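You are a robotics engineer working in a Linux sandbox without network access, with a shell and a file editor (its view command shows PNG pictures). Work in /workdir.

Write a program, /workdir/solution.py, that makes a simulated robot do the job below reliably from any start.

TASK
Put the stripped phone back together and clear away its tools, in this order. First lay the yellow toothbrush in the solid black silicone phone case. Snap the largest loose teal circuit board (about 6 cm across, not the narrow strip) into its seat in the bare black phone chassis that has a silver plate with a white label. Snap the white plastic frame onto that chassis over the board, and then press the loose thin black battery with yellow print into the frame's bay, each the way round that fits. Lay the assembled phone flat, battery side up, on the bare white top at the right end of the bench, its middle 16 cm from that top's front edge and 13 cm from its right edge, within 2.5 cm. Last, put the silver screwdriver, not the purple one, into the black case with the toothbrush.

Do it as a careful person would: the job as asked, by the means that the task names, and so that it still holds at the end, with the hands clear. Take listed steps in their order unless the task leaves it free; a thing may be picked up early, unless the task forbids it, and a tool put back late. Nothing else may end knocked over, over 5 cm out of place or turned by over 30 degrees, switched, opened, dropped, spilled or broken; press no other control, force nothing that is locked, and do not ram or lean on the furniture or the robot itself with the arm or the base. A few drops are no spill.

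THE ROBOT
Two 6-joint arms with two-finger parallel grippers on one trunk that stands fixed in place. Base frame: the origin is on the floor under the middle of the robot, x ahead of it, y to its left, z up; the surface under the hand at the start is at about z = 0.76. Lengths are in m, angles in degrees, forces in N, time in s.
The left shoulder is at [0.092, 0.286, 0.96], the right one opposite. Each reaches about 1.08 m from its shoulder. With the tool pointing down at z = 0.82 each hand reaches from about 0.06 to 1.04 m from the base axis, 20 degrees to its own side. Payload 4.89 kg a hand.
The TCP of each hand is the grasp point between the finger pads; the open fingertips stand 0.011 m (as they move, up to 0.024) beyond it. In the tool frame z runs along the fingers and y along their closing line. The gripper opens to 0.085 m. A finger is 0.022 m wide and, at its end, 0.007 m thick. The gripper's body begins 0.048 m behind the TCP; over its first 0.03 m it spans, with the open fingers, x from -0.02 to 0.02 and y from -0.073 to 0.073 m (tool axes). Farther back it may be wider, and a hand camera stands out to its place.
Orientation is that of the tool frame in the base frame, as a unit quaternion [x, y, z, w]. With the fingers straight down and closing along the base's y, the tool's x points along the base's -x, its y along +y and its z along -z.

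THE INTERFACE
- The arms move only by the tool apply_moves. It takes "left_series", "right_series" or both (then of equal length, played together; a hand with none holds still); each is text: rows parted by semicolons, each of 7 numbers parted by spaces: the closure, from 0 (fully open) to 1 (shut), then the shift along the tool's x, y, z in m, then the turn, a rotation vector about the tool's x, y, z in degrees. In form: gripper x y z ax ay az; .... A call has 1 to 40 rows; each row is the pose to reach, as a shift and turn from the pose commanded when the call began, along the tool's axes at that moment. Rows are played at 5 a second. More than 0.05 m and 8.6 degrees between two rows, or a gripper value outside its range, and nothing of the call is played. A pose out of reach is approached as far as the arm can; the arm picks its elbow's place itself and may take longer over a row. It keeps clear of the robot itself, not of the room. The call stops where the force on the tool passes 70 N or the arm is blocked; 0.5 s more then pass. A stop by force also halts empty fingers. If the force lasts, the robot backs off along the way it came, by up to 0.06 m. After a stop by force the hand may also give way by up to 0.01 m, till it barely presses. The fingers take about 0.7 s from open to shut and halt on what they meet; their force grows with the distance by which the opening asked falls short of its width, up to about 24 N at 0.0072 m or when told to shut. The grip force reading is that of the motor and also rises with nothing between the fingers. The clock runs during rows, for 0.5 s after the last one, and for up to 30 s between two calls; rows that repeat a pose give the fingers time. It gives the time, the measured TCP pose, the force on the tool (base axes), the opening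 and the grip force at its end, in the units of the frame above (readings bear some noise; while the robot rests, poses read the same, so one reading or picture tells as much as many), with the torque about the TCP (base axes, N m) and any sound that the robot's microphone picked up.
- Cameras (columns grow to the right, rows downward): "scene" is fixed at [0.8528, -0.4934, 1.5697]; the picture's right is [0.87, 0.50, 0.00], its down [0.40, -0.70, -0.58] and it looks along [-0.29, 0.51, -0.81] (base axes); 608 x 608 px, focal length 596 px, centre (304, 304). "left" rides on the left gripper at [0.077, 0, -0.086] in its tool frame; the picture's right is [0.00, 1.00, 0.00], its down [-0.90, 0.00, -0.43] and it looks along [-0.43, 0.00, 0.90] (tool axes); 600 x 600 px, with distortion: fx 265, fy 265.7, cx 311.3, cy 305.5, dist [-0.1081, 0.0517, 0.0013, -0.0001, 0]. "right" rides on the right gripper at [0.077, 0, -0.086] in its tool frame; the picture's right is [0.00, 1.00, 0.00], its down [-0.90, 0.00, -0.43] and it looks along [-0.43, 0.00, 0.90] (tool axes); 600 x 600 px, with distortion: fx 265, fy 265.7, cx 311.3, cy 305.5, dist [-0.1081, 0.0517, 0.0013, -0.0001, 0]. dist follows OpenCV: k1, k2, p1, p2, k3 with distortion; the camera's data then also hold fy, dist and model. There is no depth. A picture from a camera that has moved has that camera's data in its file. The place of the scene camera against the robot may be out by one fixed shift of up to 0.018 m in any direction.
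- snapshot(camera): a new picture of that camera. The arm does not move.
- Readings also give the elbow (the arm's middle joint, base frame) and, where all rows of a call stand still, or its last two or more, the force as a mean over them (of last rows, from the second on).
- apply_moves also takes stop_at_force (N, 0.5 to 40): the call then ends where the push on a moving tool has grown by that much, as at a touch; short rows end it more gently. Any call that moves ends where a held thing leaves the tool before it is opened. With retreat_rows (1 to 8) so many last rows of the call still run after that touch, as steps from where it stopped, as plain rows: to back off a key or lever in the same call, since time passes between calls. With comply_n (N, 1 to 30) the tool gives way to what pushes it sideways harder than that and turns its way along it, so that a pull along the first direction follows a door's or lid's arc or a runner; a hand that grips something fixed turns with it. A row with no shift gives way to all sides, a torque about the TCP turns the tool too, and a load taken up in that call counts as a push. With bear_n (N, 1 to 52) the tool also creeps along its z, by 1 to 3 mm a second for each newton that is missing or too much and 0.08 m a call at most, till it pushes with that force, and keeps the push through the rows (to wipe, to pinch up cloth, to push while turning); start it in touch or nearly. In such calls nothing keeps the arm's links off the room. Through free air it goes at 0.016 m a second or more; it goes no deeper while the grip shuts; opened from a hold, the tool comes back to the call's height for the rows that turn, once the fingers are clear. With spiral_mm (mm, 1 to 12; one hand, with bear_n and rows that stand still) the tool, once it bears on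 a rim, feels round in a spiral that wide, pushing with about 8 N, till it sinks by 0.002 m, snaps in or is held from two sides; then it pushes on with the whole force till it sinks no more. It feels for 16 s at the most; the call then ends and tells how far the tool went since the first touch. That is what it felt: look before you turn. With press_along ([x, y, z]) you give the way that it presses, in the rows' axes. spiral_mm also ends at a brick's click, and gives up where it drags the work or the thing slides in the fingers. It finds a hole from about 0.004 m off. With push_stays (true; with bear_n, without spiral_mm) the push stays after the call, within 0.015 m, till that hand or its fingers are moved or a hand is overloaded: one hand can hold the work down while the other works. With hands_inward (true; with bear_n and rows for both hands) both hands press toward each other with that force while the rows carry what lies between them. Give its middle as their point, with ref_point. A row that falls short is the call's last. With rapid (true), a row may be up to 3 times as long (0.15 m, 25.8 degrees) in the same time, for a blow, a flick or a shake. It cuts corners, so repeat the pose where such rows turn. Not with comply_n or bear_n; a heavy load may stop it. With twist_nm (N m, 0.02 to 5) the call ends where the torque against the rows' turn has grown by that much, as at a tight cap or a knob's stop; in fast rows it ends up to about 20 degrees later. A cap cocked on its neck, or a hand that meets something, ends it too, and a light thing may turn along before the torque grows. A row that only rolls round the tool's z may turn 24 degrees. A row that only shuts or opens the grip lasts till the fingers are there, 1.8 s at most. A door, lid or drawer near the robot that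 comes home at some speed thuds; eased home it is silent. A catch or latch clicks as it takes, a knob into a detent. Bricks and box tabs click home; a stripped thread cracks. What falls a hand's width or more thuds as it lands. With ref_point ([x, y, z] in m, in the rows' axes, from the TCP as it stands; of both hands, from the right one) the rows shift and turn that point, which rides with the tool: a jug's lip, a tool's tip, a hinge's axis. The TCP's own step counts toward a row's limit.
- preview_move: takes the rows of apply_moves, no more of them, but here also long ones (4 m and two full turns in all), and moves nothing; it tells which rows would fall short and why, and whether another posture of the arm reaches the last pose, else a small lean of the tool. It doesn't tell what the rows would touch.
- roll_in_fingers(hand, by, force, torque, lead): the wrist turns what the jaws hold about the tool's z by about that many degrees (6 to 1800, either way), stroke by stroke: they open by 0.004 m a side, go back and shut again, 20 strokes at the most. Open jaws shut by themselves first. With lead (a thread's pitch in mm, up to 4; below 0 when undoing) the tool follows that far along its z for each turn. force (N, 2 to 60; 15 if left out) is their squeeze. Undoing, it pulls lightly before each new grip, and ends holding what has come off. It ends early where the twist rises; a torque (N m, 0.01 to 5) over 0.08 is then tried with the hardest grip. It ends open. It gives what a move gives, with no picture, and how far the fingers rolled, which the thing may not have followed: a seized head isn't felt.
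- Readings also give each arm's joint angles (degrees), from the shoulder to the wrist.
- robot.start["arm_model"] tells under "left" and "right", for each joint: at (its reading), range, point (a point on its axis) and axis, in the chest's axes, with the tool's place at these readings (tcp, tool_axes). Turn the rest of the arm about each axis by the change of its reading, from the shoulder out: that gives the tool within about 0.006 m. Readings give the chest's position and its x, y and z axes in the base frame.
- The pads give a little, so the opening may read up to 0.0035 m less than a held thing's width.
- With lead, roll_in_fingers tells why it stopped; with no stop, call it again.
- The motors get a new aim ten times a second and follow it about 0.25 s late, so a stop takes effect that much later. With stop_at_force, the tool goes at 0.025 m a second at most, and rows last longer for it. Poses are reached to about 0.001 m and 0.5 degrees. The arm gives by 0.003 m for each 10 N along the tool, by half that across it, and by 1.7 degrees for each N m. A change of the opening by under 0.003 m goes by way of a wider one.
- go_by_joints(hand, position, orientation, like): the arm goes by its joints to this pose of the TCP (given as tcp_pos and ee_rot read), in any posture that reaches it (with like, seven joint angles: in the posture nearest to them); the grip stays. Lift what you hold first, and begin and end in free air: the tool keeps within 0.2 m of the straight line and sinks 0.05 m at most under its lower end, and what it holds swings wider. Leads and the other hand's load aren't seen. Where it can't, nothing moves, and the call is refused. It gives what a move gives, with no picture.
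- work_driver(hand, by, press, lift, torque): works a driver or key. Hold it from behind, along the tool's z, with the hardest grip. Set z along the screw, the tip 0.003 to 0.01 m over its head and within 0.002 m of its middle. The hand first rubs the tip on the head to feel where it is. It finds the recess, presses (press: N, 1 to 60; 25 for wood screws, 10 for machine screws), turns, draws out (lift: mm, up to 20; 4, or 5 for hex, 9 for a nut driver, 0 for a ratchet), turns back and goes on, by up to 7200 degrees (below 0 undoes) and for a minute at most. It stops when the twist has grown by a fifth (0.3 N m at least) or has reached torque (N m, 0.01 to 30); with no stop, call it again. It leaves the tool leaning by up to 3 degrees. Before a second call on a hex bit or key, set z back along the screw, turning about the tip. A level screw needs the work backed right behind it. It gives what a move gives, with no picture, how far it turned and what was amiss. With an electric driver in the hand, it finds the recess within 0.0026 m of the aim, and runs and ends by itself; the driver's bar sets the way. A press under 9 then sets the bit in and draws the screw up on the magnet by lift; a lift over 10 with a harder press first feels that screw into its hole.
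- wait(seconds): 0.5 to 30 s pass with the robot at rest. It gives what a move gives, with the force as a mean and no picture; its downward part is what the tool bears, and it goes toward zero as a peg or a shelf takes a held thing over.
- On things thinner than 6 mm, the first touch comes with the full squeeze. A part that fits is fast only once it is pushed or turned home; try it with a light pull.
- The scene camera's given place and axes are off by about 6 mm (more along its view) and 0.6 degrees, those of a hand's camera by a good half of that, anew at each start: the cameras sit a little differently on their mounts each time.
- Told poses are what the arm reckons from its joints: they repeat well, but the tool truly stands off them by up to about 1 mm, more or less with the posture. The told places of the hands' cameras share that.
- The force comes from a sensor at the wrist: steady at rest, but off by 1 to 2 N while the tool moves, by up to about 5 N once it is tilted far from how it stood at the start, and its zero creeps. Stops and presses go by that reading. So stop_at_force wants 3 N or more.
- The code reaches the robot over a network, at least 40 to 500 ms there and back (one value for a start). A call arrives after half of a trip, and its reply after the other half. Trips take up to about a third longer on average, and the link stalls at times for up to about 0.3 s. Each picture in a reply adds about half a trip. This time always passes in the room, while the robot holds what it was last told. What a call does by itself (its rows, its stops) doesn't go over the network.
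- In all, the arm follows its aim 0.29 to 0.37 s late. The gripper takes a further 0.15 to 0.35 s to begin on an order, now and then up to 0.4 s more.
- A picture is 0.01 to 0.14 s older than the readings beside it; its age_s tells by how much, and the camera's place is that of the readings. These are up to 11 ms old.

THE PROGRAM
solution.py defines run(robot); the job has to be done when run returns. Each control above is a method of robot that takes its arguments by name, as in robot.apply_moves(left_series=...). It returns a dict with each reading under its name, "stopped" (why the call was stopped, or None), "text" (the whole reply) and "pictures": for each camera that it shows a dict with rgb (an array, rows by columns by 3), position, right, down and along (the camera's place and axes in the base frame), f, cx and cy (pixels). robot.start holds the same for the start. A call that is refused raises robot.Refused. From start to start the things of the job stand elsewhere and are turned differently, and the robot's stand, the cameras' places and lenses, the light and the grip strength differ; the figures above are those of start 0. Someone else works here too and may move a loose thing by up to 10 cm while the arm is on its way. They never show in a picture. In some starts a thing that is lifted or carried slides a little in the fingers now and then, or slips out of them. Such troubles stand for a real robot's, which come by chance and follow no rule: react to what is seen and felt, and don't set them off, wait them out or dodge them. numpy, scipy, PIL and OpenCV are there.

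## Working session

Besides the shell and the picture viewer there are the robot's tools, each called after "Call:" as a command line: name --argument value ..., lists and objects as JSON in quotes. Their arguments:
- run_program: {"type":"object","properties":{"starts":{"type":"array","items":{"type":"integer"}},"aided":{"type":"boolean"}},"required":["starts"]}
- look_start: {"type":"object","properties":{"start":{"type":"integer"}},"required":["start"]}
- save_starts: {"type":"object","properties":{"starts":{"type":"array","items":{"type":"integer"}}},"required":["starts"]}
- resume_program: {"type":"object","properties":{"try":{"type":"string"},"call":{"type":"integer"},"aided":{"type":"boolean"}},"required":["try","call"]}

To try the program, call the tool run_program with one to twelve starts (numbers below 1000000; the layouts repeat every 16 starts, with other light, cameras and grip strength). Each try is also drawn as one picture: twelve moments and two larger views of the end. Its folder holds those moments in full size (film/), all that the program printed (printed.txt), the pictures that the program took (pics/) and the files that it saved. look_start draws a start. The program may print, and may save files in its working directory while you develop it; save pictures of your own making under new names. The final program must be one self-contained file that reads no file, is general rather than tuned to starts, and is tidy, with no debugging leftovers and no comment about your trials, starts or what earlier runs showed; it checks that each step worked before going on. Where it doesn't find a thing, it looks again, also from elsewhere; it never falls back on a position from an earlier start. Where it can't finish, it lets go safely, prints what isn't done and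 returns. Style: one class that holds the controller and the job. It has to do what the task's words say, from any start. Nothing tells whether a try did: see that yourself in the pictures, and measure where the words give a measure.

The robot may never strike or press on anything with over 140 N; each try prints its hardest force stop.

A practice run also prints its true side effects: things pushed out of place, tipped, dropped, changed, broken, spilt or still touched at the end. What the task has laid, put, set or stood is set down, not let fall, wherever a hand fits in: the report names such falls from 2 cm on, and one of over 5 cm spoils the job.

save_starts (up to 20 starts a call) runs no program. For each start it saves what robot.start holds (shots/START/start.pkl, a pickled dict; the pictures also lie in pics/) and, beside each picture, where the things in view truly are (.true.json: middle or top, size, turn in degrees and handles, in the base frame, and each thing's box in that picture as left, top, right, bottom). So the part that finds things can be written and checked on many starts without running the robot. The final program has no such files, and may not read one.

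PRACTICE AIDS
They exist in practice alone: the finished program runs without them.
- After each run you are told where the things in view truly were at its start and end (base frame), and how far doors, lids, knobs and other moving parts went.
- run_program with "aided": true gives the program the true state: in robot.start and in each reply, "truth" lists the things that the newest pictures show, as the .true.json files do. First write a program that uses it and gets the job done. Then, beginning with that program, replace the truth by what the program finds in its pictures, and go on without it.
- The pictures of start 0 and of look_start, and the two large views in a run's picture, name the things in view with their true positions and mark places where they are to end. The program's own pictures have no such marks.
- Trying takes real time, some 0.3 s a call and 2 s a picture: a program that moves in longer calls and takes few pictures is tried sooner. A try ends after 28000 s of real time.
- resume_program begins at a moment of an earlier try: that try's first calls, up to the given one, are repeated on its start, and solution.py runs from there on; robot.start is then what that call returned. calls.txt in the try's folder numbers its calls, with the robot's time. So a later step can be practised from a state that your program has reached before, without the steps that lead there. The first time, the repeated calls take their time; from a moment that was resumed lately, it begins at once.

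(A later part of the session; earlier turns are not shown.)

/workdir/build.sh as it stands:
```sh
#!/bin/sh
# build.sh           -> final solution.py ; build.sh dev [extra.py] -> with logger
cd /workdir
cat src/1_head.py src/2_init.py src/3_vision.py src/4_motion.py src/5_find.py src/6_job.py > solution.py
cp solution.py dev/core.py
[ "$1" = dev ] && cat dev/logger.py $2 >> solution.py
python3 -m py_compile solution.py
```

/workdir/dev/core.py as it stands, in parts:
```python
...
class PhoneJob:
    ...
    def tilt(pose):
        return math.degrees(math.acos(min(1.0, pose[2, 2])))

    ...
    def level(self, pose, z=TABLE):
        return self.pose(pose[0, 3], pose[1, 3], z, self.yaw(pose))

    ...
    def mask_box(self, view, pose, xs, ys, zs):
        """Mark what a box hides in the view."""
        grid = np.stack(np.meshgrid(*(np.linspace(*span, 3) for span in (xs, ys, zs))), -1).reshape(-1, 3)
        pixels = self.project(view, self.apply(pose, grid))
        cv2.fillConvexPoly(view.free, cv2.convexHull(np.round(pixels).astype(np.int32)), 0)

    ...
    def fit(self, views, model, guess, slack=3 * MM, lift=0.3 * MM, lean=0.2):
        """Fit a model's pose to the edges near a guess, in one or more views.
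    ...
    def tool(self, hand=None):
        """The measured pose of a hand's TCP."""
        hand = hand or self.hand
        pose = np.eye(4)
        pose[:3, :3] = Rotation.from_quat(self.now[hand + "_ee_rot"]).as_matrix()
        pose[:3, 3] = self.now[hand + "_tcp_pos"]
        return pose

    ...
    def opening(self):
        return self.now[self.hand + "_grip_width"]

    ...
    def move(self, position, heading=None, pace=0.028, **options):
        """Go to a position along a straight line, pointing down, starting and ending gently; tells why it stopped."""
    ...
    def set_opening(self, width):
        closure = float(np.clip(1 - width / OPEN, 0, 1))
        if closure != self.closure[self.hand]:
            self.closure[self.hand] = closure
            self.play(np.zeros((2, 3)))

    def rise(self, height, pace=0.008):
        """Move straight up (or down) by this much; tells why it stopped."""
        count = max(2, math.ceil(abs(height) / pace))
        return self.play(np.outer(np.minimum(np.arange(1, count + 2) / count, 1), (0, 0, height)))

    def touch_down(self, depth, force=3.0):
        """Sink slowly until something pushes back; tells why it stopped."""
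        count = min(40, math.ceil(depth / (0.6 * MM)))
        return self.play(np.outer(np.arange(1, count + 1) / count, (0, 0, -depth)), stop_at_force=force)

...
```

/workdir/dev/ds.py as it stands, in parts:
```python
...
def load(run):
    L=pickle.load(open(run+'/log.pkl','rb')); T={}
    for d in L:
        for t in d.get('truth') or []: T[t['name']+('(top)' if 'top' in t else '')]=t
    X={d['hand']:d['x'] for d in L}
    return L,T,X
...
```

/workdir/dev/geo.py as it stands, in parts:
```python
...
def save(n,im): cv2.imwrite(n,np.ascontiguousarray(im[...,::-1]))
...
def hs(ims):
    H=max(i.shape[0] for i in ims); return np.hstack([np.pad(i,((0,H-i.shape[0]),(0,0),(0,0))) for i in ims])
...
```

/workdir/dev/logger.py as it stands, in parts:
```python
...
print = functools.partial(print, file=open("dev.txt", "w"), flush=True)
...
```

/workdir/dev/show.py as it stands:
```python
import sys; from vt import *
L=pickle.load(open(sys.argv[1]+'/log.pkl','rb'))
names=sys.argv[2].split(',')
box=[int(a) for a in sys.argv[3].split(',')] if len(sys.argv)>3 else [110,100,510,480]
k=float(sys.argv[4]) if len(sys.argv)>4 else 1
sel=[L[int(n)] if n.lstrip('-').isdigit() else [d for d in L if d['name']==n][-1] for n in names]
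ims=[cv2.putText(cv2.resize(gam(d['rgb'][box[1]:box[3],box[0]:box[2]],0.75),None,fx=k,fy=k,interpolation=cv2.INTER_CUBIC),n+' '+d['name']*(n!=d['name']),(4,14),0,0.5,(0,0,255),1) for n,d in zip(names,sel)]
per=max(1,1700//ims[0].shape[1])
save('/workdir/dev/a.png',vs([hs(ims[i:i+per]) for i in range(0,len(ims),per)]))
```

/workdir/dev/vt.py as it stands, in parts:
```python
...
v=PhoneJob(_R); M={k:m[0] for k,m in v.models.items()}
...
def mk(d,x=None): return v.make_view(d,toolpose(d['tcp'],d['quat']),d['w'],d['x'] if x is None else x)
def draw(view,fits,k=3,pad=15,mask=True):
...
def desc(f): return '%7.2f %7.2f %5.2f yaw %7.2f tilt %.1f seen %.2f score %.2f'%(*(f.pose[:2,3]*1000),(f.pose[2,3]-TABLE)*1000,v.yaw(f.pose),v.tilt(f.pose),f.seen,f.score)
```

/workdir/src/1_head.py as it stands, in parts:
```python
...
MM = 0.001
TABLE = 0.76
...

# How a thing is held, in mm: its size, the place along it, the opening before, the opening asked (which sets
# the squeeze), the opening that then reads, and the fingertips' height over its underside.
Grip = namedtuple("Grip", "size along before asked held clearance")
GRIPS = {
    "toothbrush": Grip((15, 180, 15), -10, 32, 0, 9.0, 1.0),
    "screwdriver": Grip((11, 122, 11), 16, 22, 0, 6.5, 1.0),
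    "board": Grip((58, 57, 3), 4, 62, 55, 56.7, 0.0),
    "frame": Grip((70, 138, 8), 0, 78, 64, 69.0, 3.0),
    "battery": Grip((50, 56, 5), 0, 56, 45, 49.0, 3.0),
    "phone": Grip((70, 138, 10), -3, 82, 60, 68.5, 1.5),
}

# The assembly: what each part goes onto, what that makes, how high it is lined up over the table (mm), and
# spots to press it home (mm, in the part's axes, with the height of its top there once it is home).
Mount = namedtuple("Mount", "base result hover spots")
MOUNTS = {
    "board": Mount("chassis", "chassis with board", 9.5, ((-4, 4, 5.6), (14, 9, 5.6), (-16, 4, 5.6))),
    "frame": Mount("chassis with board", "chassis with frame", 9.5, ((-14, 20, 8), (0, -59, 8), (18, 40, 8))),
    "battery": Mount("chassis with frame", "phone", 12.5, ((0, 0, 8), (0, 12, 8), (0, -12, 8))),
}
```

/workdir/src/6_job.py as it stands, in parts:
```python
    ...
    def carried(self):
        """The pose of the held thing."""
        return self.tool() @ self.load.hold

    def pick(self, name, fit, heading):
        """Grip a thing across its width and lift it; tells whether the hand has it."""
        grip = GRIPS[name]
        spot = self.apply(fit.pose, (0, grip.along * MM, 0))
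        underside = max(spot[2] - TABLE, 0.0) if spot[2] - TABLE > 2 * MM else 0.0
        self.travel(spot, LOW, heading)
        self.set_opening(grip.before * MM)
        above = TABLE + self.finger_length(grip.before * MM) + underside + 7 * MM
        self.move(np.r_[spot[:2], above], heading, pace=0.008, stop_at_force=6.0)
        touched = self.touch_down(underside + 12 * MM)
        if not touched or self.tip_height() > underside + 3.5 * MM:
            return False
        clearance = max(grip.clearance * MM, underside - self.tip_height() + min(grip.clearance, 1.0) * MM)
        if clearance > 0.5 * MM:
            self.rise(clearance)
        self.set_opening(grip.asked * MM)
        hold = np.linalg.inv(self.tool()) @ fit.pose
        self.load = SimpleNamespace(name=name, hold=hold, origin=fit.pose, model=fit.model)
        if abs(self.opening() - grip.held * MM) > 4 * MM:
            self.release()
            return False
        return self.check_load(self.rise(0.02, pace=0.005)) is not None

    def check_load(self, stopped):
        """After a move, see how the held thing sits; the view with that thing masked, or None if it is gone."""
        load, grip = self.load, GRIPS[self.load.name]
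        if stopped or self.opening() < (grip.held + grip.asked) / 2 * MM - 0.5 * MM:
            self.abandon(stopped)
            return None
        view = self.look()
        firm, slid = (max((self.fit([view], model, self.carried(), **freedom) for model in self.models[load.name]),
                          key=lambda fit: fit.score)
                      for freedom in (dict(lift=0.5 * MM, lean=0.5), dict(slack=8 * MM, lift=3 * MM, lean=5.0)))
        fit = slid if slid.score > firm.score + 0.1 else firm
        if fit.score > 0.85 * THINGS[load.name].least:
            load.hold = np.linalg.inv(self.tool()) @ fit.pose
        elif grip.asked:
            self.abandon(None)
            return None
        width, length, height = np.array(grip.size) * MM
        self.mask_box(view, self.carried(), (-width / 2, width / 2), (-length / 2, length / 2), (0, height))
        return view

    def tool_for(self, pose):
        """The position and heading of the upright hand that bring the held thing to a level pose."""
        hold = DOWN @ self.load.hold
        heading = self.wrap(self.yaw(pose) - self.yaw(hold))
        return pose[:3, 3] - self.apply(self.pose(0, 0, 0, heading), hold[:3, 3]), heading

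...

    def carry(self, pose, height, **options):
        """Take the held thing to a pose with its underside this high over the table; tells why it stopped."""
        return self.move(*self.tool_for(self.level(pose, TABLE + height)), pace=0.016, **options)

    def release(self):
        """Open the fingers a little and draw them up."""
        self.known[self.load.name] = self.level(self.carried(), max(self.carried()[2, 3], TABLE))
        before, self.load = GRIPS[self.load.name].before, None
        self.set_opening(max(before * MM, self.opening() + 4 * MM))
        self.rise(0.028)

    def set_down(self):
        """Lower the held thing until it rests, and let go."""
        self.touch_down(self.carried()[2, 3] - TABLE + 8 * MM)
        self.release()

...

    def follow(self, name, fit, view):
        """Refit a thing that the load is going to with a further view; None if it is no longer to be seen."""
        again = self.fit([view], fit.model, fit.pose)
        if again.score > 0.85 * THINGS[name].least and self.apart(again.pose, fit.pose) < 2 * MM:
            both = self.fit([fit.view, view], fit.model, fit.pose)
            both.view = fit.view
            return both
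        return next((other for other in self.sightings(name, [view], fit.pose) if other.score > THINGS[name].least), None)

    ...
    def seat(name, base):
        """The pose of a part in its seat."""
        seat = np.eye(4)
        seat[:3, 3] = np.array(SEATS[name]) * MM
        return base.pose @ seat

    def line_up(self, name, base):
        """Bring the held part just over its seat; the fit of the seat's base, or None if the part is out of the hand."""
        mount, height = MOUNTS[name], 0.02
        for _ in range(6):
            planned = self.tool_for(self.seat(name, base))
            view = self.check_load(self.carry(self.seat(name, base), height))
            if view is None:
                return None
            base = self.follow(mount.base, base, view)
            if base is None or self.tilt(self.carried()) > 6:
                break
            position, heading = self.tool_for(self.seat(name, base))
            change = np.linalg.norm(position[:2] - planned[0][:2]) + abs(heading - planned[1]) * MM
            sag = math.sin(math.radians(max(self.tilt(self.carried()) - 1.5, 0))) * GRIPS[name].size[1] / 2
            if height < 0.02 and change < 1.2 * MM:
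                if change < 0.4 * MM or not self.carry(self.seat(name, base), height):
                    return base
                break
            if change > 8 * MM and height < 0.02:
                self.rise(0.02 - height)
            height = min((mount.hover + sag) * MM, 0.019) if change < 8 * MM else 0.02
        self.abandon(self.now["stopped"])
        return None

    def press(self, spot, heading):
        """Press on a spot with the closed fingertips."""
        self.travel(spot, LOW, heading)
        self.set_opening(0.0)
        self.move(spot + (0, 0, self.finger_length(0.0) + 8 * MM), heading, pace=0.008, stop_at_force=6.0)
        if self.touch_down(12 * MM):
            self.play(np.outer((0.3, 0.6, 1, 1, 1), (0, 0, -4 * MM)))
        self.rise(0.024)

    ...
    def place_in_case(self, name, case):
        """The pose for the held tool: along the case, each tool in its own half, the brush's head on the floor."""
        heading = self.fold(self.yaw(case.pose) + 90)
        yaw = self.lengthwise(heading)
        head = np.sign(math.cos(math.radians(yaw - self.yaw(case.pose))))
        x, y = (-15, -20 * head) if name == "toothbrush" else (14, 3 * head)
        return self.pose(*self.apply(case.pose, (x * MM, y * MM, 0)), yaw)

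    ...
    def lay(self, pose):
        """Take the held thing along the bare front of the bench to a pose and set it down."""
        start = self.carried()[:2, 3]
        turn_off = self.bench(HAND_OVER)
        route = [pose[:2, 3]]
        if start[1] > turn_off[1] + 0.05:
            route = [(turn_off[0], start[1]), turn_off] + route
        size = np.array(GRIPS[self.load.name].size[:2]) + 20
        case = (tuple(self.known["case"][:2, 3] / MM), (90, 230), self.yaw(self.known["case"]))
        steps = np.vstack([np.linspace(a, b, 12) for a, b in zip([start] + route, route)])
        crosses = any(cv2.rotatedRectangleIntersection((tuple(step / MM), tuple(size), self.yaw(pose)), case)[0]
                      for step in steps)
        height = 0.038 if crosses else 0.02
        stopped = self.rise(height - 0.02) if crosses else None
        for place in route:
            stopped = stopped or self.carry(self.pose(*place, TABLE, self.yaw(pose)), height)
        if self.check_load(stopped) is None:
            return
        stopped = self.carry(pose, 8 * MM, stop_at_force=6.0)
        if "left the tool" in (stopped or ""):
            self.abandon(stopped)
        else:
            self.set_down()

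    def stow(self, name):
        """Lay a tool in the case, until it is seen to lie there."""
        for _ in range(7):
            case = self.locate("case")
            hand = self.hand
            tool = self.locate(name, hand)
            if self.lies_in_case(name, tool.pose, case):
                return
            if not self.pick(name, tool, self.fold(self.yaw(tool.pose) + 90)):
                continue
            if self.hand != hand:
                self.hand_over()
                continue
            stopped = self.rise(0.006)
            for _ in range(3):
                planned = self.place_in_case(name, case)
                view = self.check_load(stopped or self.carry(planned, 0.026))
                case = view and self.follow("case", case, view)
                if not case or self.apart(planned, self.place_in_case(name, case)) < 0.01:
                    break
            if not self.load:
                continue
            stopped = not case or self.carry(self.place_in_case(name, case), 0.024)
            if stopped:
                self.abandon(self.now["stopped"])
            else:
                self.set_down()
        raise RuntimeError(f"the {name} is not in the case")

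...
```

View /workdir/dev/a.png

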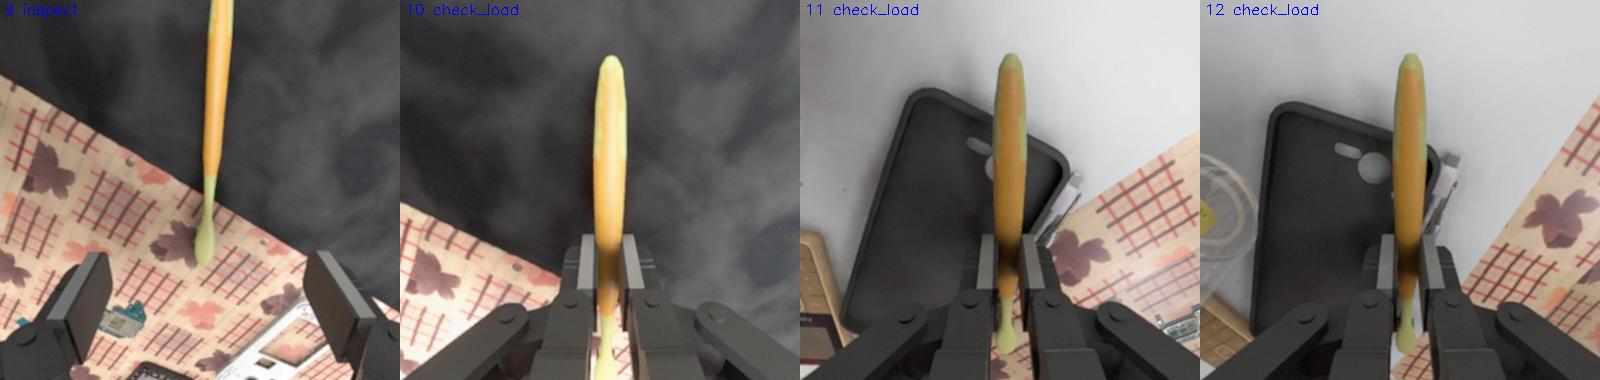

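```bash
cd /workdir && sed -n 17,150p runs/009_start0/dev.txt | cut -c1-200
```

```text
corner  516.04 -321.25  0.00 yaw    0.26 tilt 0.0 seen 1.00 score 0.99
   c16 40 r 627.8 36.2 tip 239.1 yaw 0.0 gap -0.2 0.2 -0.3 0.1 w 85.3 Fz -0.4 g 0.1
Done: find the bench
   c17 42 r 583.9 58.7 tip 139.4 yaw 0.0 gap -0.4 -0.4 0.0 0.1 w 85.3 Fz -0.5 g 0.0
  P6 c18 survey
   c19 46 r 774.5 -10.3 tip 139.6 yaw 0.0 gap -0.1 -0.2 0.2 0.1 w 85.3 Fz -0.3 g 0.2
  P7 c20 survey
 sight case  756.77  -34.90  0.22 yaw  140.73 tilt 0.1 seen 1.00 score 0.90
   c21 51 r 782.0 -3.6 tip 74.7 yaw 50.7 gap -0.1 0.3 0.3 -0.2 w 85.3 Fz -0.7 g 0.0
  P8 c22 inspect
 sight case  756.56  -34.91  1.48 yaw  140.79 tilt 1.6 seen 1.00 score 0.91
LOCATED case  756.56  -34.91  1.48 yaw  140.79 tilt 1.6 seen 1.00 score 0.91
 sight toothbrush  579.06  113.21 -0.01 yaw  -33.07 tilt 0.0 seen 1.00 score 0.59 |  551.41   71.23 -0.01 yaw  146.58 tilt 0.0 seen 1.00 score 0.43
   c23 57 r 600.7 146.7 tip 74.4 yaw 56.9 gap -0.2 -0.0 0.0 -0.1 w 85.3 Fz -0.4 g 0.1
  P9 c24 inspect
 sight toothbrush  578.01  111.86  0.94 yaw  -32.63 tilt 1.1 seen 1.00 score 0.85
LOCATED toothbrush  578.01  111.86  0.94 yaw  -32.63 tilt 1.1 seen 1.00 score 0.85
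   c25 61 r 572.5 103.5 tip 41.3 yaw 57.4 gap -0.1 0.1 -0.1 0.0 w 85.3 Fz -0.5 g 0.1
   c26 63 r 572.4 103.6 tip 28.6 yaw 57.4 gap -0.2 0.1 -0.2 0.0 w 32.1 Fz -0.4 g 0.2
   c27 65 r 572.1 103.3 tip 7.0 yaw 57.4 gap -0.5 -0.1 -0.0 0.0 w 32.1 Fz -0.3 g 0.1 6.0
   c28 69 r 572.5 103.6 tip 0.3 yaw 57.4 gap 0.0 0.2 5.3 0.0 w 32.1 Fz 0.1 g 0.2 3.0 TOUCH
   c29 71 r 572.6 103.7 tip 1.4 yaw 57.4 gap 0.1 0.1 0.1 -0.0 w 32.1 Fz -0.3 g 0.1
   c30 73 r 572.6 103.7 tip 0.3 yaw 57.4 gap 0.1 0.1 -0.0 -0.0 w 11.1 Fz -0.4 g 23.9
   c31 75 r 572.6 103.5 tip 20.6 yaw 57.4 gap 0.1 -0.1 0.3 -0.0 w 11.1 Fz -0.7 g 23.8
  P10 c32 check_load
 HOLD toothbrush [ 11.8   0.2 -23.6] yaw -90.0 tilt 1.1 moved [ 2.1  0.5 -0. ]
   c33 77 r 572.5 103.6 tip 26.3 yaw 57.4 gap -0.1 -0.0 -0.1 -0.0 w 11.1 Fz -0.9 g 24.0
   c34 82 r 748.4 -69.0 tip 25.8 yaw 50.9 gap 0.2 0.2 0.4 0.2 w 11.1 Fz -0.9 g 24.1
  P11 c35 check_load
 HOLD toothbrush [  9.    0.7 -23.7] yaw -89.5 tilt 1.1 moved [-2.8  0.5 -0.1]
 follow alone case  756.24  -35.41  1.40 yaw  140.74 tilt 1.6 seen 0.46 score 0.99
 follow case  756.46  -35.04  1.35 yaw  140.78 tilt 1.7 seen 0.46 score 0.96
   c36 84 r 750.8 -67.8 tip 24.1 yaw 50.4 gap 0.6 -0.4 0.6 0.3 w 11.1 Fz -0.5 g 23.6
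   c37 90 r 751.0 -67.7 tip 8.9 yaw 50.6 gap 0.6 -0.2 17.8 0.2 w 11.1 Fz -0.3 g 23.6 3.0 TOUCH
   c38 92 r 750.8 -67.4 tip 10.3 yaw 50.6 gap -0.2 0.3 0.4 0.0 w 32.4 Fz -0.2 g 0.0
   c39 94 r 750.4 -67.6 tip 38.3 yaw 50.6 gap -0.6 0.0 0.3 0.0 w 32.4 Fz 0.0 g 0.0
   c40 96 r 782.0 -3.9 tip 62.2 yaw 50.7 gap 0.2 0.0 0.4 -0.2 w 32.4 Fz -0.3 g 0.1
   c41 98 r 781.9 -3.9 tip 74.7 yaw 50.7 gap 0.0 0.0 0.2 -0.2 w 85.3 Fz 0.0 g 0.1
  P12 c42 inspect
 sight case  757.23  -35.29  0.52 yaw  140.45 tilt 1.1 seen 1.00 score 0.89
LOCATED case  757.23  -35.29  0.52 yaw  140.45 tilt 1.1 seen 1.00 score 0.89
   c43 102 r 781.5 -28.8 tip 74.6 yaw 51.0 gap 0.2 0.5 0.2 -0.0 w 85.3 Fz -0.2 g 0.1
  P13 c44 inspect
 sight toothbrush  758.65  -57.30  0.59 yaw  -38.65 tilt 1.3 seen 1.00 score 0.83
LOCATED toothbrush  758.65  -57.30  0.59 yaw  -38.65 tilt 1.3 seen 1.00 score 0.83
Done: lay the toothbrush in the case
   c45 106 r 781.6 -29.2 tip 239.6 yaw 51.0 gap 0.1 -0.4 0.2 -0.0 w 85.3 Fz -0.4 g 0.1
   c46 112 r 417.8 -498.5 tip 239.3 yaw 0.0 gap -2.2 1.5 -0.1 0.0 w 85.3 Fz -0.4 g 0.0
   c47 116 l 627.7 35.6 tip 139.5 yaw 0.0 gap -0.3 -0.4 0.1 0.0 w 85.3 Fz 0.2 g 0.1
   c48 120 l 640.4 3.3 tip 54.3 yaw -70.0 gap 0.4 0.2 -0.1 0.1 w 85.3 Fz 0.1 g 0.0
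  P14 c49 calibrate
   c50 125 l 688.0 35.6 tip 54.6 yaw -0.0 gap 0.0 -0.4 0.2 -0.1 w 85.3 Fz 0.5 g 0.0
  P15 c51 calibrate
   c52 128 l 637.9 35.6 tip 54.3 yaw -0.0 gap -0.1 -0.4 -0.1 -0.1 w 85.3 Fz 0.1 g 0.0
  P16 c53 calibrate
   c54 132 l 640.1 68.8 tip 54.6 yaw 70.0 gap 0.1 -0.1 0.2 -0.1 w 85.3 Fz 0.2 g 0.0
  P17 c55 calibrate
calib left [-2.27 -2.65 -0.81] [0.2  0.15 0.62] 0.0036 0.09
   c56 139 l 603.1 269.0 tip 139.6 yaw 0.1 gap -0.2 -0.2 0.2 0.2 w 85.3 Fz 0.3 g 0.0
  P18 c57 survey
   c58 143 l 793.0 269.6 tip 139.7 yaw 0.1 gap -0.3 -0.4 0.3 0.2 w 85.3 Fz 0.7 g 0.1
  P19 c59 survey
   c60 146 l 793.9 100.2 tip 139.6 yaw -0.1 gap -0.2 0.2 0.2 -0.3 w 85.3 Fz 0.2 g 0.0
  P20 c61 survey
   c62 149 l 603.9 99.1 tip 140.0 yaw -0.1 gap -0.2 -0.1 0.6 -0.2 w 85.3 Fz 0.3 g 0.1
  P21 c63 survey
 sight chassis  762.52  159.18 -0.10 yaw  -90.51 tilt 0.1 seen 1.00 score 0.97
   c64 158 l 817.0 159.5 tip 41.1 yaw -0.5 gap -0.5 0.8 -0.3 0.2 w 85.3 Fz 0.4 g 0.1
  P22 c65 inspect
 sight chassis  762.45  159.63  0.06 yaw  -90.55 tilt 0.2 seen 1.00 score 0.92
LOCATED chassis  762.45  159.63  0.06 yaw  -90.55 tilt 0.2 seen 1.00 score 0.92
 sight board  640.82  130.76  0.02 yaw  -91.25 tilt 0.0 seen 1.00 score 0.87
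   c66 165 l 695.7 129.9 tip 41.9 yaw -1.2 gap -0.1 0.3 0.5 -0.0 w 85.3 Fz 0.1 g 0.0
  P23 c67 inspect
 sight board  640.39  131.11 -0.03 yaw  -91.05 tilt 0.0 seen 1.00 score 0.91
LOCATED board  640.39  131.11 -0.03 yaw  -91.05 tilt 0.0 seen 1.00 score 0.91
   c68 168 l 644.3 130.9 tip 41.7 yaw -1.1 gap -0.1 -0.1 0.3 -0.2 w 85.3 Fz 0.4 g 0.0
   c69 170 l 644.4 131.0 tip 34.2 yaw -1.1 gap 0.0 -0.0 0.2 -0.2 w 62.4 Fz 0.2 g 0.1
   c70 173 l 644.4 131.1 tip 6.8 yaw -1.1 gap 0.0 0.1 -0.3 -0.2 w 62.4 Fz 0.8 g 0.1 6.0
   c71 177 l 644.3 131.0 tip -0.0 yaw -1.3 gap -0.1 -0.1 4.9 -0.2 w 62.4 Fz 1.3 g 0.6 3.0 TOUCH
   c72 179 l 644.1 130.8 tip -0.2 yaw -1.3 gap -0.2 -0.2 1.2 0.0 w 56.7 Fz 3.3 g 4.1
   c73 181 l 644.1 131.0 tip 18.3 yaw -1.3 gap -0.1 0.0 -0.6 0.0 w 56.7 Fz 0.4 g 3.7
  P24 c74 check_load
 HOLD board [ -4.6  -0.2 -19.1] yaw -89.7 tilt 0.3 moved [-0.9 -0.4  0.2]
   c75 186 l 803.1 159.7 tip 19.2 yaw -0.8 gap -0.2 0.6 -0.4 0.1 w 56.7 Fz 0.1 g 3.4
  P25 c76 check_load
 HOLD board [ -4.7  -0.2 -19. ] yaw -89.9 tilt 0.4 moved [-0.1 -0.   0.1]
 follow alone chassis  762.37  159.38  0.02 yaw  -90.54 tilt 0.2 seen 0.68 score 0.92
 follow chassis  762.43  159.53  0.02 yaw  -90.46 tilt 0.2 seen 0.68 score 0.91
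   c77 188 l 803.0 160.0 tip 8.7 yaw -0.5 gap -0.3 0.9 -0.3 0.3 w 56.7 Fz 0.0 g 3.0
  P26 c78 check_load
 HOLD board [ -4.8  -0.5 -19.1] yaw -89.8 tilt 0.4 moved [-0.1 -0.3 -0.1]
 follow alone chassis  762.24  159.47  0.02 yaw  -90.52 tilt 0.2 seen 0.64 score 0.92
 follow chassis  762.33  159.56  0.07 yaw  -90.48 tilt 0.2 seen 0.64 score 0.92
   c79 191 l 803.0 159.8 tip 8.7 yaw -0.6 gap -0.4 0.4 -0.4 0.5 w 56.7 Fz -0.1 g 3.2
   c80 194 l 803.0 159.7 tip 5.3 yaw -0.2 gap -0.3 0.2 9.8 0.4 w 56.7 Fz 1.3 g 3.2 3.0 TOUCH
   c81 196 l 803.0 159.7 tip 6.6 yaw -0.3 gap 0.0 0.0 0.0 -0.5 w 62.1 Fz 0.4 g 0.1
   c82 198 l 803.1 159.7 tip 34.8 yaw -0.4 gap 0.1 0.0 0.2 -0.3 w 62.1 Fz 0.1 g 0.1
   c83 200 l 802.7 163.3 tip 33.6 yaw -0.5 gap 0.1 0.4 -0.1 -0.2 w 61.6 Fz 0.3 g 0.0
   c84 202 l 802.7 163.3 tip 28.1 yaw -0.6 gap 0.1 0.3 0.0 -0.2 w 0.0 Fz 0.5 g 18.0
   c85 204 l 802.8 163.2 tip 13.3 yaw -0.5 gap 0.2 0.3 -0.3 -0.2 w 0.0 Fz 0.5 g 18.3 6.0
   c86 209 l 802.6 162.7 tip 5.6 yaw -0.7 gap -0.0 -0.3 4.0 -0.2 w 0.0 Fz 0.9 g 14.1 3.0 heard: snap TOUCH
   c87 211 l 802.7 162.7 tip 5.4 yaw -0.7 gap 0.1 0.0 3.8 -0.0 w 0.0 Fz 7.8 g 13.6
   c88 213 l 802.6 162.5 tip 25.6 yaw -0.7 gap -0.1 -0.2 -3.8 0.0 w 0.0 Fz -0.1 g 18.8
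   c89 214 l 817.3 160.0 tip 28.0 yaw -0.4 gap -0.0 0.9 -0.1 0.2 w 0.0 Fz 0.2 g 18.3
   c90 217 l 817.3 160.0 tip 41.4 yaw -0.4 gap -0.0 0.7 0.0 0.2 w 85.3 Fz 0.5 g 0.0
  P27 c91 inspect
 sight chassis with board  762.97  159.72  0.04 yaw  -90.55 tilt 0.3 seen 1.00 score 0.87
LOCATED chassis with board  762.97  159.72  0.04 yaw  -90.55 tilt 0.3 seen 1.00 score 0.87
Done: snap the board into the chassis
   c92 221 l 818.5 159.6 tip 41.3 yaw -0.5 gap 0.5 0.4 -0.1 0.3 w 85.3 Fz 0.4 g 0.0
  P28 c93 inspect
 sight chassis with board  762.81  159.58  0.09 yaw  -90.54 tilt 0.3 seen 1.00 score 0.85
LOCATED chassis with board  762.81  159.58  0.09 yaw  -90.54 tilt 0.3 seen 1.00 score 0.85
 sight frame  599.26  288.60 -0.08 yaw  -89.99 tilt 0.1 seen 1.00 score 0.95
   c94 230 l 654.4 288.5 tip 41.1 yaw -0.0 gap 0.1 -0.1 -0.3 -0.2 w 85.3 Fz -0.1 g 0.1
  P29 c95 inspect
 sight frame  599.30  289.60 -0.28 yaw  -90.08 tilt 0.0 seen 1.00 score 0.97
LOCATED frame  599.30  289.60 -0.28 yaw  -90.08 tilt 0.0 seen 1.00 score 0.97
   c96 233 l 599.1 289.6 tip 41.5 yaw -0.1 gap -0.2 0.0 0.1 -0.1 w 85.3 Fz 0.0 g 0.0
   c97 235 l 599.1 289.5 tip 38.8 yaw -0.1 gap -0.1 -0.1 0.1 -0.1 w 78.3 Fz 0.2 g 0.1
   c98 238 l 599.1 289.7 tip 7.3 yaw -0.1 gap -0.2 0.1 0.2 -0.1 w 78.3 Fz 0.1 g 0.2 6.0
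   c99 242 l 599.2 289.5 tip -0.2 yaw -0.2 gap -0.0 -0.1 4.6 -0.1 w 78.3 Fz 1.0 g 0.3 3.0 TOUCH
   c100 244 l 599.2 289.5 tip 2.7 yaw -0.2 gap 0.0 0.0 -0.1 0.0 w 78.3 Fz 0.0 g 0.0
   c101 246 l 599.1 289.5 tip 0.2 yaw -0.1 gap -0.1 0.0 0.4 0.5 w 69.1 Fz 0.8 g 14.1
   c102 248 l 599.0 289.9 tip 19.9 yaw -0.0 gap -0.2 0.4 0.0 0.3 w 69.1 Fz 0.0 g 13.7
  P30 c103 check_load
 HOLD frame [  0.4  -0.2 -16.4] yaw -90.3 tilt 0.1 moved [ 0.2 -0.3  0.4]
   c104 253 l 761.8 160.1 tip 20.8 yaw -0.3 gap 0.0 0.4 0.7 -0.1 w 69.1 Fz 0.1 g 13.7
  P31 c105 check_load
 HOLD frame [  0.2   0.1 -16.5] yaw -90.2 tilt 0.2 moved [-0.2  0.4 -0.1]
 follow alone chassis with board  762.81  159.58  0.09 yaw  -90.54 tilt 0.3 seen 0.00 score 0.00
 sight chassis with board 
 follow chassis with board None
```

```bash
cd /workdir && cat dev/vt.py dev/ds.py && ./build.sh dev && cat > dev/t1.py <<'E'
from vt import *
L=pickle.load(open('/workdir/runs/009_start1/log.pkl','rb'))
ims=[]
for k in (10,11,12):
    d=L[k]; view=mk(d,d['x']); g=view.tool@d['load'][1]
    m=v.models['toothbrush'][0]
    fs=[v.fit([view],m,g,lift=.5e-3,lean=.5),v.fit([view],m,g,slack=8e-3,lift=3e-3,lean=5),v.fit([view],m,g,slack=8e-3,lift=10e-3,lean=20)]
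    for f in fs: print(k,desc(f),'tilt',v.tilt(f.pose))
    ims.append(draw(view,fs[2:]))
L=pickle.load(open('/workdir/runs/009_start0/log.pkl','rb'))
d=L[31]; view=mk(d,d['x']); f=v.fit([view],v.models['chassis with board'][0],d['known']['chassis with board']); print(desc(f))
ims.append(draw(view,[f]))
save('a.png',hs([i[60:520,100:520] if i.shape[0]==600 else cv2.resize(i,(600,600))[60:520,100:520] for i in ims]))
E
cd dev && python3 t1.py
```

```text
import sys,time,json; sys.path.insert(0,'/workdir/dev')
from geo import save,hs,vs,gam,grid,pickle
from core import *
class _R: start={h+k:val for h in ('left','right') for k,val in (('_ee_rot',[0,1,0,0]),('_tcp_pos',[.5,0,1]))}
v=PhoneJob(_R); M={k:m[0] for k,m in v.models.items()}
def toolpose(p,q):
    T=np.eye(4); T[:3,:3]=Rotation.from_quat(q).as_matrix(); T[:3,3]=p; return T
def mk(d,x=None): return v.make_view(d,toolpose(d['tcp'],d['quat']),d['w'],d['x'] if x is None else x)
def draw(view,fits,k=3,pad=15,mask=True):
    im=gam(view.told['rgb'],0.75); 
    if mask: im=np.where(view.free[...,None]>0,im,(im*0.6+np.array([0,0,90])).astype(np.uint8))
    im=cv2.resize(im,None,fx=k,fy=k,interpolation=cv2.INTER_CUBIC); A=[]
    for f in fits:
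        e=v.edges_near(view,f.model,f.pose,2); A.append(e.pixels)
        for p,h,vi in zip(e.pixels,f.hits,f.visible):
            cv2.circle(im,(int(round(p[0]*k+(k-1)/2)),int(round(p[1]*k+(k-1)/2))),1,(0,255,0) if h else ((255,0,0) if vi else (0,0,255)),-1)
    if not A or pad is None: return im
    A=np.vstack(A); lo=(np.clip(A.min(0)-pad,0,590)*k).astype(int); hi=(np.clip(A.max(0)+pad,10,600)*k).astype(int)
    return im[lo[1]:hi[1],lo[0]:hi[0]]
def desc(f): return '%7.2f %7.2f %5.2f yaw %7.2f tilt %.1f seen %.2f score %.2f'%(*(f.pose[:2,3]*1000),(f.pose[2,3]-TABLE)*1000,v.yaw(f.pose),v.tilt(f.pose),f.seen,f.score)
from vt import *
import glob
KEY=dict(chassis='phone chassis',board='main circuit board',frame='white phone frame',battery='phone battery',case='black silicone case',toothbrush='toothbrush',screwdriver='silver screwdriver')
def load(run):
    L=pickle.load(open(run+'/log.pkl','rb')); T={}
    for d in L:
        for t in d.get('truth') or []: T[t['name']+('(top)' if 'top' in t else '')]=t
    X={d['hand']:d['x'] for d in L}
    return L,T,X
def truth(T,name):
    if name=='corner':
        g=T['white side top(top)']['top']; return v.pose(g[0]-.144,g[1]-.136,TABLE,0)
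    t=T[KEY[name]]; c=list(t['centre']); y=t['yaw']
    if name=='toothbrush': y-=90
    if name=='screwdriver': c[0]+=.0046; c[1]+=.003; y=-59
    return v.pose(c[0],c[1],TABLE,y)
RUNS=sorted(glob.glob('/workdir/runs/008_*'))
def orth(w,pose,size,res,z):
    W,H=int(size[0]/res),int(size[1]/res)
    u,t=np.meshgrid((np.arange(W)-(W-1)/2)*res,-(np.arange(H)-(H-1)/2)*res)
    P=v.apply(pose,np.stack([u,t,np.full(u.shape,z)],-1)); return cv2.remap(np.asarray(w.told['rgb']),v.project(w,P).astype(np.float32),None,cv2.INTER_CUBIC)
10  464.34   68.89 19.86 yaw  -59.32 tilt 0.2 seen 0.56 score 0.56 tilt 0.17772316626151205
10  462.79   68.15 18.45 yaw  -59.92 tilt 2.6 seen 0.58 score 0.60 tilt 2.603151274028237
10  463.86   69.12 25.89 yaw  -59.39 tilt 9.5 seen 0.54 score 0.76 tilt 9.544231358905733
11  754.31 -109.86 25.01 yaw  -39.43 tilt 0.5 seen 0.57 score 0.57 tilt 0.5299375856009809
11  754.26 -109.86 24.91 yaw  -39.37 tilt 0.5 seen 0.57 score 0.58 tilt 0.5212810642483059
11  754.30 -109.69 24.69 yaw  -39.23 tilt 0.6 seen 0.56 score 0.57 tilt 0.6208282060923785
12  777.99 -148.58 25.70 yaw  -65.58 tilt 0.7 seen 0.58 score 0.53 tilt 0.7109104832221383
12  778.19 -148.59 25.50 yaw  -65.54 tilt 0.7 seen 0.58 score 0.56 tilt 0.6752264361090302
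12  778.05 -149.49 21.05 yaw  -65.12 tilt 9.5 seen 0.62 score 0.74 tilt 9.46948647582913
 762.98  159.72  0.13 yaw  -90.51 tilt 0.3 seen 1.00 score 0.43
```

View /workdir/dev/a.png

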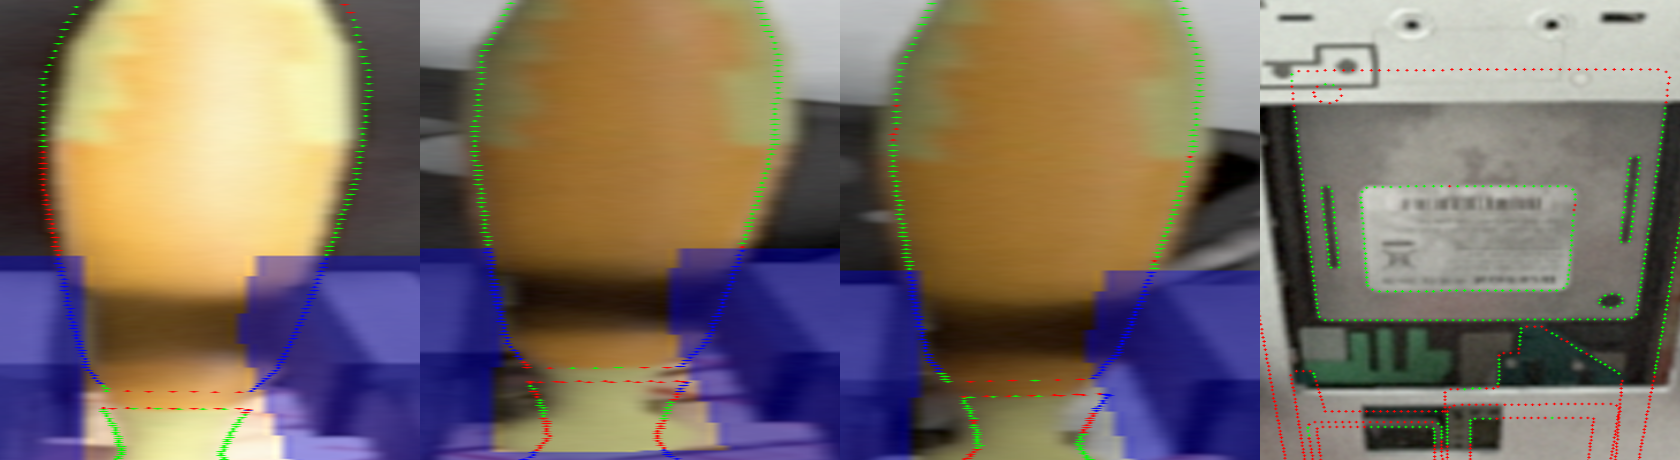

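```bash
cd /workdir && python3 dev/show.py runs/009_start0 25,26,30,31 100,60,520,480 && cp dev/a.png dev/b.png
```

```text
(no output)
```

```bash
cd /workdir
python3 - <<'E'
p='src/1_head.py'; s=open(p).read()
a=s.index('# How a thing is held'); b=s.index('# The assembly: what each')
s=s[:a]+'''# How a thing is held, in mm: its size, the place along it, the opening before, the opening asked (which sets
# the squeeze), the opening that then reads, the fingertips' height over its underside, and how high it is
# carried: low, but so that an end still clears the bench if it tips in the fingers.
Grip = namedtuple("Grip", "size along before asked held clearance lift")
GRIPS = {
    "toothbrush": Grip((15, 180, 15), -10, 32, 0, 11.1, 1.0, 45),
    "screwdriver": Grip((11, 122, 11), 16, 22, 0, 7.0, 1.0, 45),
    "board": Grip((58, 57, 3), 4, 62, 55, 56.7, 0.0, 20),
    "frame": Grip((70, 138, 8), 0, 78, 64, 69.1, 3.0, 32),
    "battery": Grip((50, 56, 5), 0, 56, 45, 49.1, 3.0, 22),
    "phone": Grip((70, 138, 10), -3, 82, 60, 68.5, 1.5, 32),
}

# The solid parts of the frame, around the window through which the chassis is seen (left, bottom, right, top).
FRAME_BARS = ((-35, -69, 35, -50), (-35, 7, 35, 69), (-35, -69, -28, 69), (24, -69, 35, 69))

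'''+s[b:]
open(p,'w').write(s)

p='src/6_job.py'; s=open(p).read()
s=s.replace('''        self.load = SimpleNamespace(name=name, hold=hold, origin=fit.pose, model=fit.model)
''','''        self.load = SimpleNamespace(name=name, grip=grip, hold=hold, origin=fit.pose)
''')
s=s.replace('''        return self.check_load(self.rise(0.02, pace=0.005)) is not None

    def check_load(self, stopped):
        """After a move, see how the held thing sits; the view with that thing masked, or None if it is gone."""
        load, grip = self.load, GRIPS[self.load.name]
        if stopped or self.opening() < (grip.held + grip.asked) / 2 * MM - 0.5 * MM:
''','''        return self.check_load(self.rise(grip.lift * MM, pace=0.005)) is not None

    def is_empty(self):
        """Whether the fingers have closed further than the load would let them."""
        return self.opening() < (self.load.grip.held + self.load.grip.asked + 0.3) / 2 * MM

    def check_load(self, stopped):
        """After a move, see how the held thing sits; the view with that thing masked, or None if it is gone."""
        load, grip = self.load, self.load.grip
        if stopped or self.is_empty():
''')
s=s.replace('''        width, length, height = np.array(grip.size) * MM
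        self.mask_box(view, self.carried(), (-width / 2, width / 2), (-length / 2, length / 2), (0, height))
        return view
''','''        width, length, height = grip.size
        solid = FRAME_BARS if load.name == "frame" else [(-width / 2, -length / 2, width / 2, length / 2)]
        for left, bottom, right, top in np.array(solid) * MM:
            self.mask_box(view, self.carried(), (left, right), (bottom, top), (0, height * MM))
        return view
''')
s=s.replace('''    def carry(self, pose, height, **options):
        """Take the held thing to a pose with its underside this high over the table; tells why it stopped."""
        return self.move(*self.tool_for(self.level(pose, TABLE + height)), pace=0.016, **options)
''','''    def carry(self, pose, height=None, **options):
        """Take the held thing to a pose with its underside this high over the table; tells why it stopped."""
        height = self.load.grip.lift * MM if height is None else height
        return self.move(*self.tool_for(self.level(pose, TABLE + height)), pace=0.016, **options)
''')
s=s.replace('''        before, self.load = GRIPS[self.load.name].before, None
''','''        before, self.load = self.load.grip.before, None
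''')
a=s.index('    def set_down(self):'); b=s.index('    def follow(self')
s=s[:a]+'''    def set_down(self, rest=4 * MM):
        """Lower the held thing until it rests, and let go.

        One that touches higher than it can rest has tipped in the fingers: a loose grip lets it swing level.
        """
        self.touch_down(self.carried()[2, 3] - TABLE + 8 * MM)
        if self.carried()[2, 3] > TABLE + rest and not self.is_empty():
            if self.load.grip.held - self.load.grip.asked > 3.5:
                self.set_opening(self.opening() - 0.5 * MM)
            self.touch_down(self.carried()[2, 3] - TABLE + 4 * MM)
        self.release()

    def abandon(self, stopped):
        """Give up a grip: note where a lost thing fell, or put back one that may still be held."""
        name = self.load.name
        gone = "left the tool" in (stopped or "") or self.is_empty()
        if not gone:
            stopped = self.rise(self.load.grip.lift * MM + TABLE - self.carried()[2, 3]) or self.carry(self.load.origin)
            gone = "left the tool" in (stopped or "") or self.is_empty()
        if gone:
            self.known[name], self.load = self.level(self.carried()), None
        else:
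            self.set_down()
        print(f"The {name} was {'lost' if gone else 'put back'}.")

'''+s[b:]
a=s.index('    def line_up(self'); b=s.index('    def press(self')
s=s[:a]+'''    def line_up(self, name, base):
        """Bring the held part just over its seat; the fit of the seat's base, or None if the part is out of the hand."""
        mount, grip = MOUNTS[name], self.load.grip
        height = grip.lift
        for _ in range(6):
            planned = self.tool_for(self.seat(name, base))
            view = self.check_load(self.carry(self.seat(name, base), height * MM))
            if view is None:
                return None
            base = self.follow(mount.base, base, view)
            if base is None or self.tilt(self.carried()) > 3:
                break
            position, heading = self.tool_for(self.seat(name, base))
            change = np.linalg.norm(position[:2] - planned[0][:2]) + abs(heading - planned[1]) * MM
            if height == mount.hover and change < 1.2 * MM:
                if change < 0.4 * MM or not self.carry(self.seat(name, base), height * MM):
                    return base
                break
            if change > 8 * MM and height == mount.hover:
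                self.rise((grip.lift - height) * MM)
            height = mount.hover if change < 8 * MM else grip.lift
        self.abandon(self.now["stopped"])
        return None

'''+s[b:]
s=s.replace('''        size = np.array(GRIPS[self.load.name].size[:2]) + 20
''','''        size = np.array(self.load.grip.size[:2]) + 20
''')
s=s.replace('''        height = 0.038 if crosses else 0.02
        stopped = self.rise(height - 0.02) if crosses else None
''','''        height = max(self.load.grip.lift * MM, 0.045 * crosses)
        stopped = self.carry(self.carried(), height) if crosses else None
''')
s=s.replace('''        if self.check_load(stopped) is None:
            return
        stopped = self.carry(pose, 8 * MM, stop_at_force=6.0)
        if "left the tool" in (stopped or ""):
            self.abandon(stopped)
        else:
            self.set_down()
''','''        if self.check_load(stopped) is not None:
            self.set_down()
''')
s=s.replace('''            stopped = self.rise(0.006)
            for _ in range(3):
                planned = self.place_in_case(name, case)
                view = self.check_load(stopped or self.carry(planned, 0.026))
''','''            for _ in range(3):
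                planned = self.place_in_case(name, case)
                view = self.check_load(self.carry(planned))
''')
s=s.replace('''            stopped = not case or self.carry(self.place_in_case(name, case), 0.024)
            if stopped:
                self.abandon(self.now["stopped"])
            else:
                self.set_down()
''','''            if not case or self.carry(self.place_in_case(name, case)):
                self.abandon(self.now["stopped"])
            else:
                self.set_down(rest=0.013)
''')
open(p,'w').write(s)
E
./build.sh dev && echo ok
```

```text
ok
```

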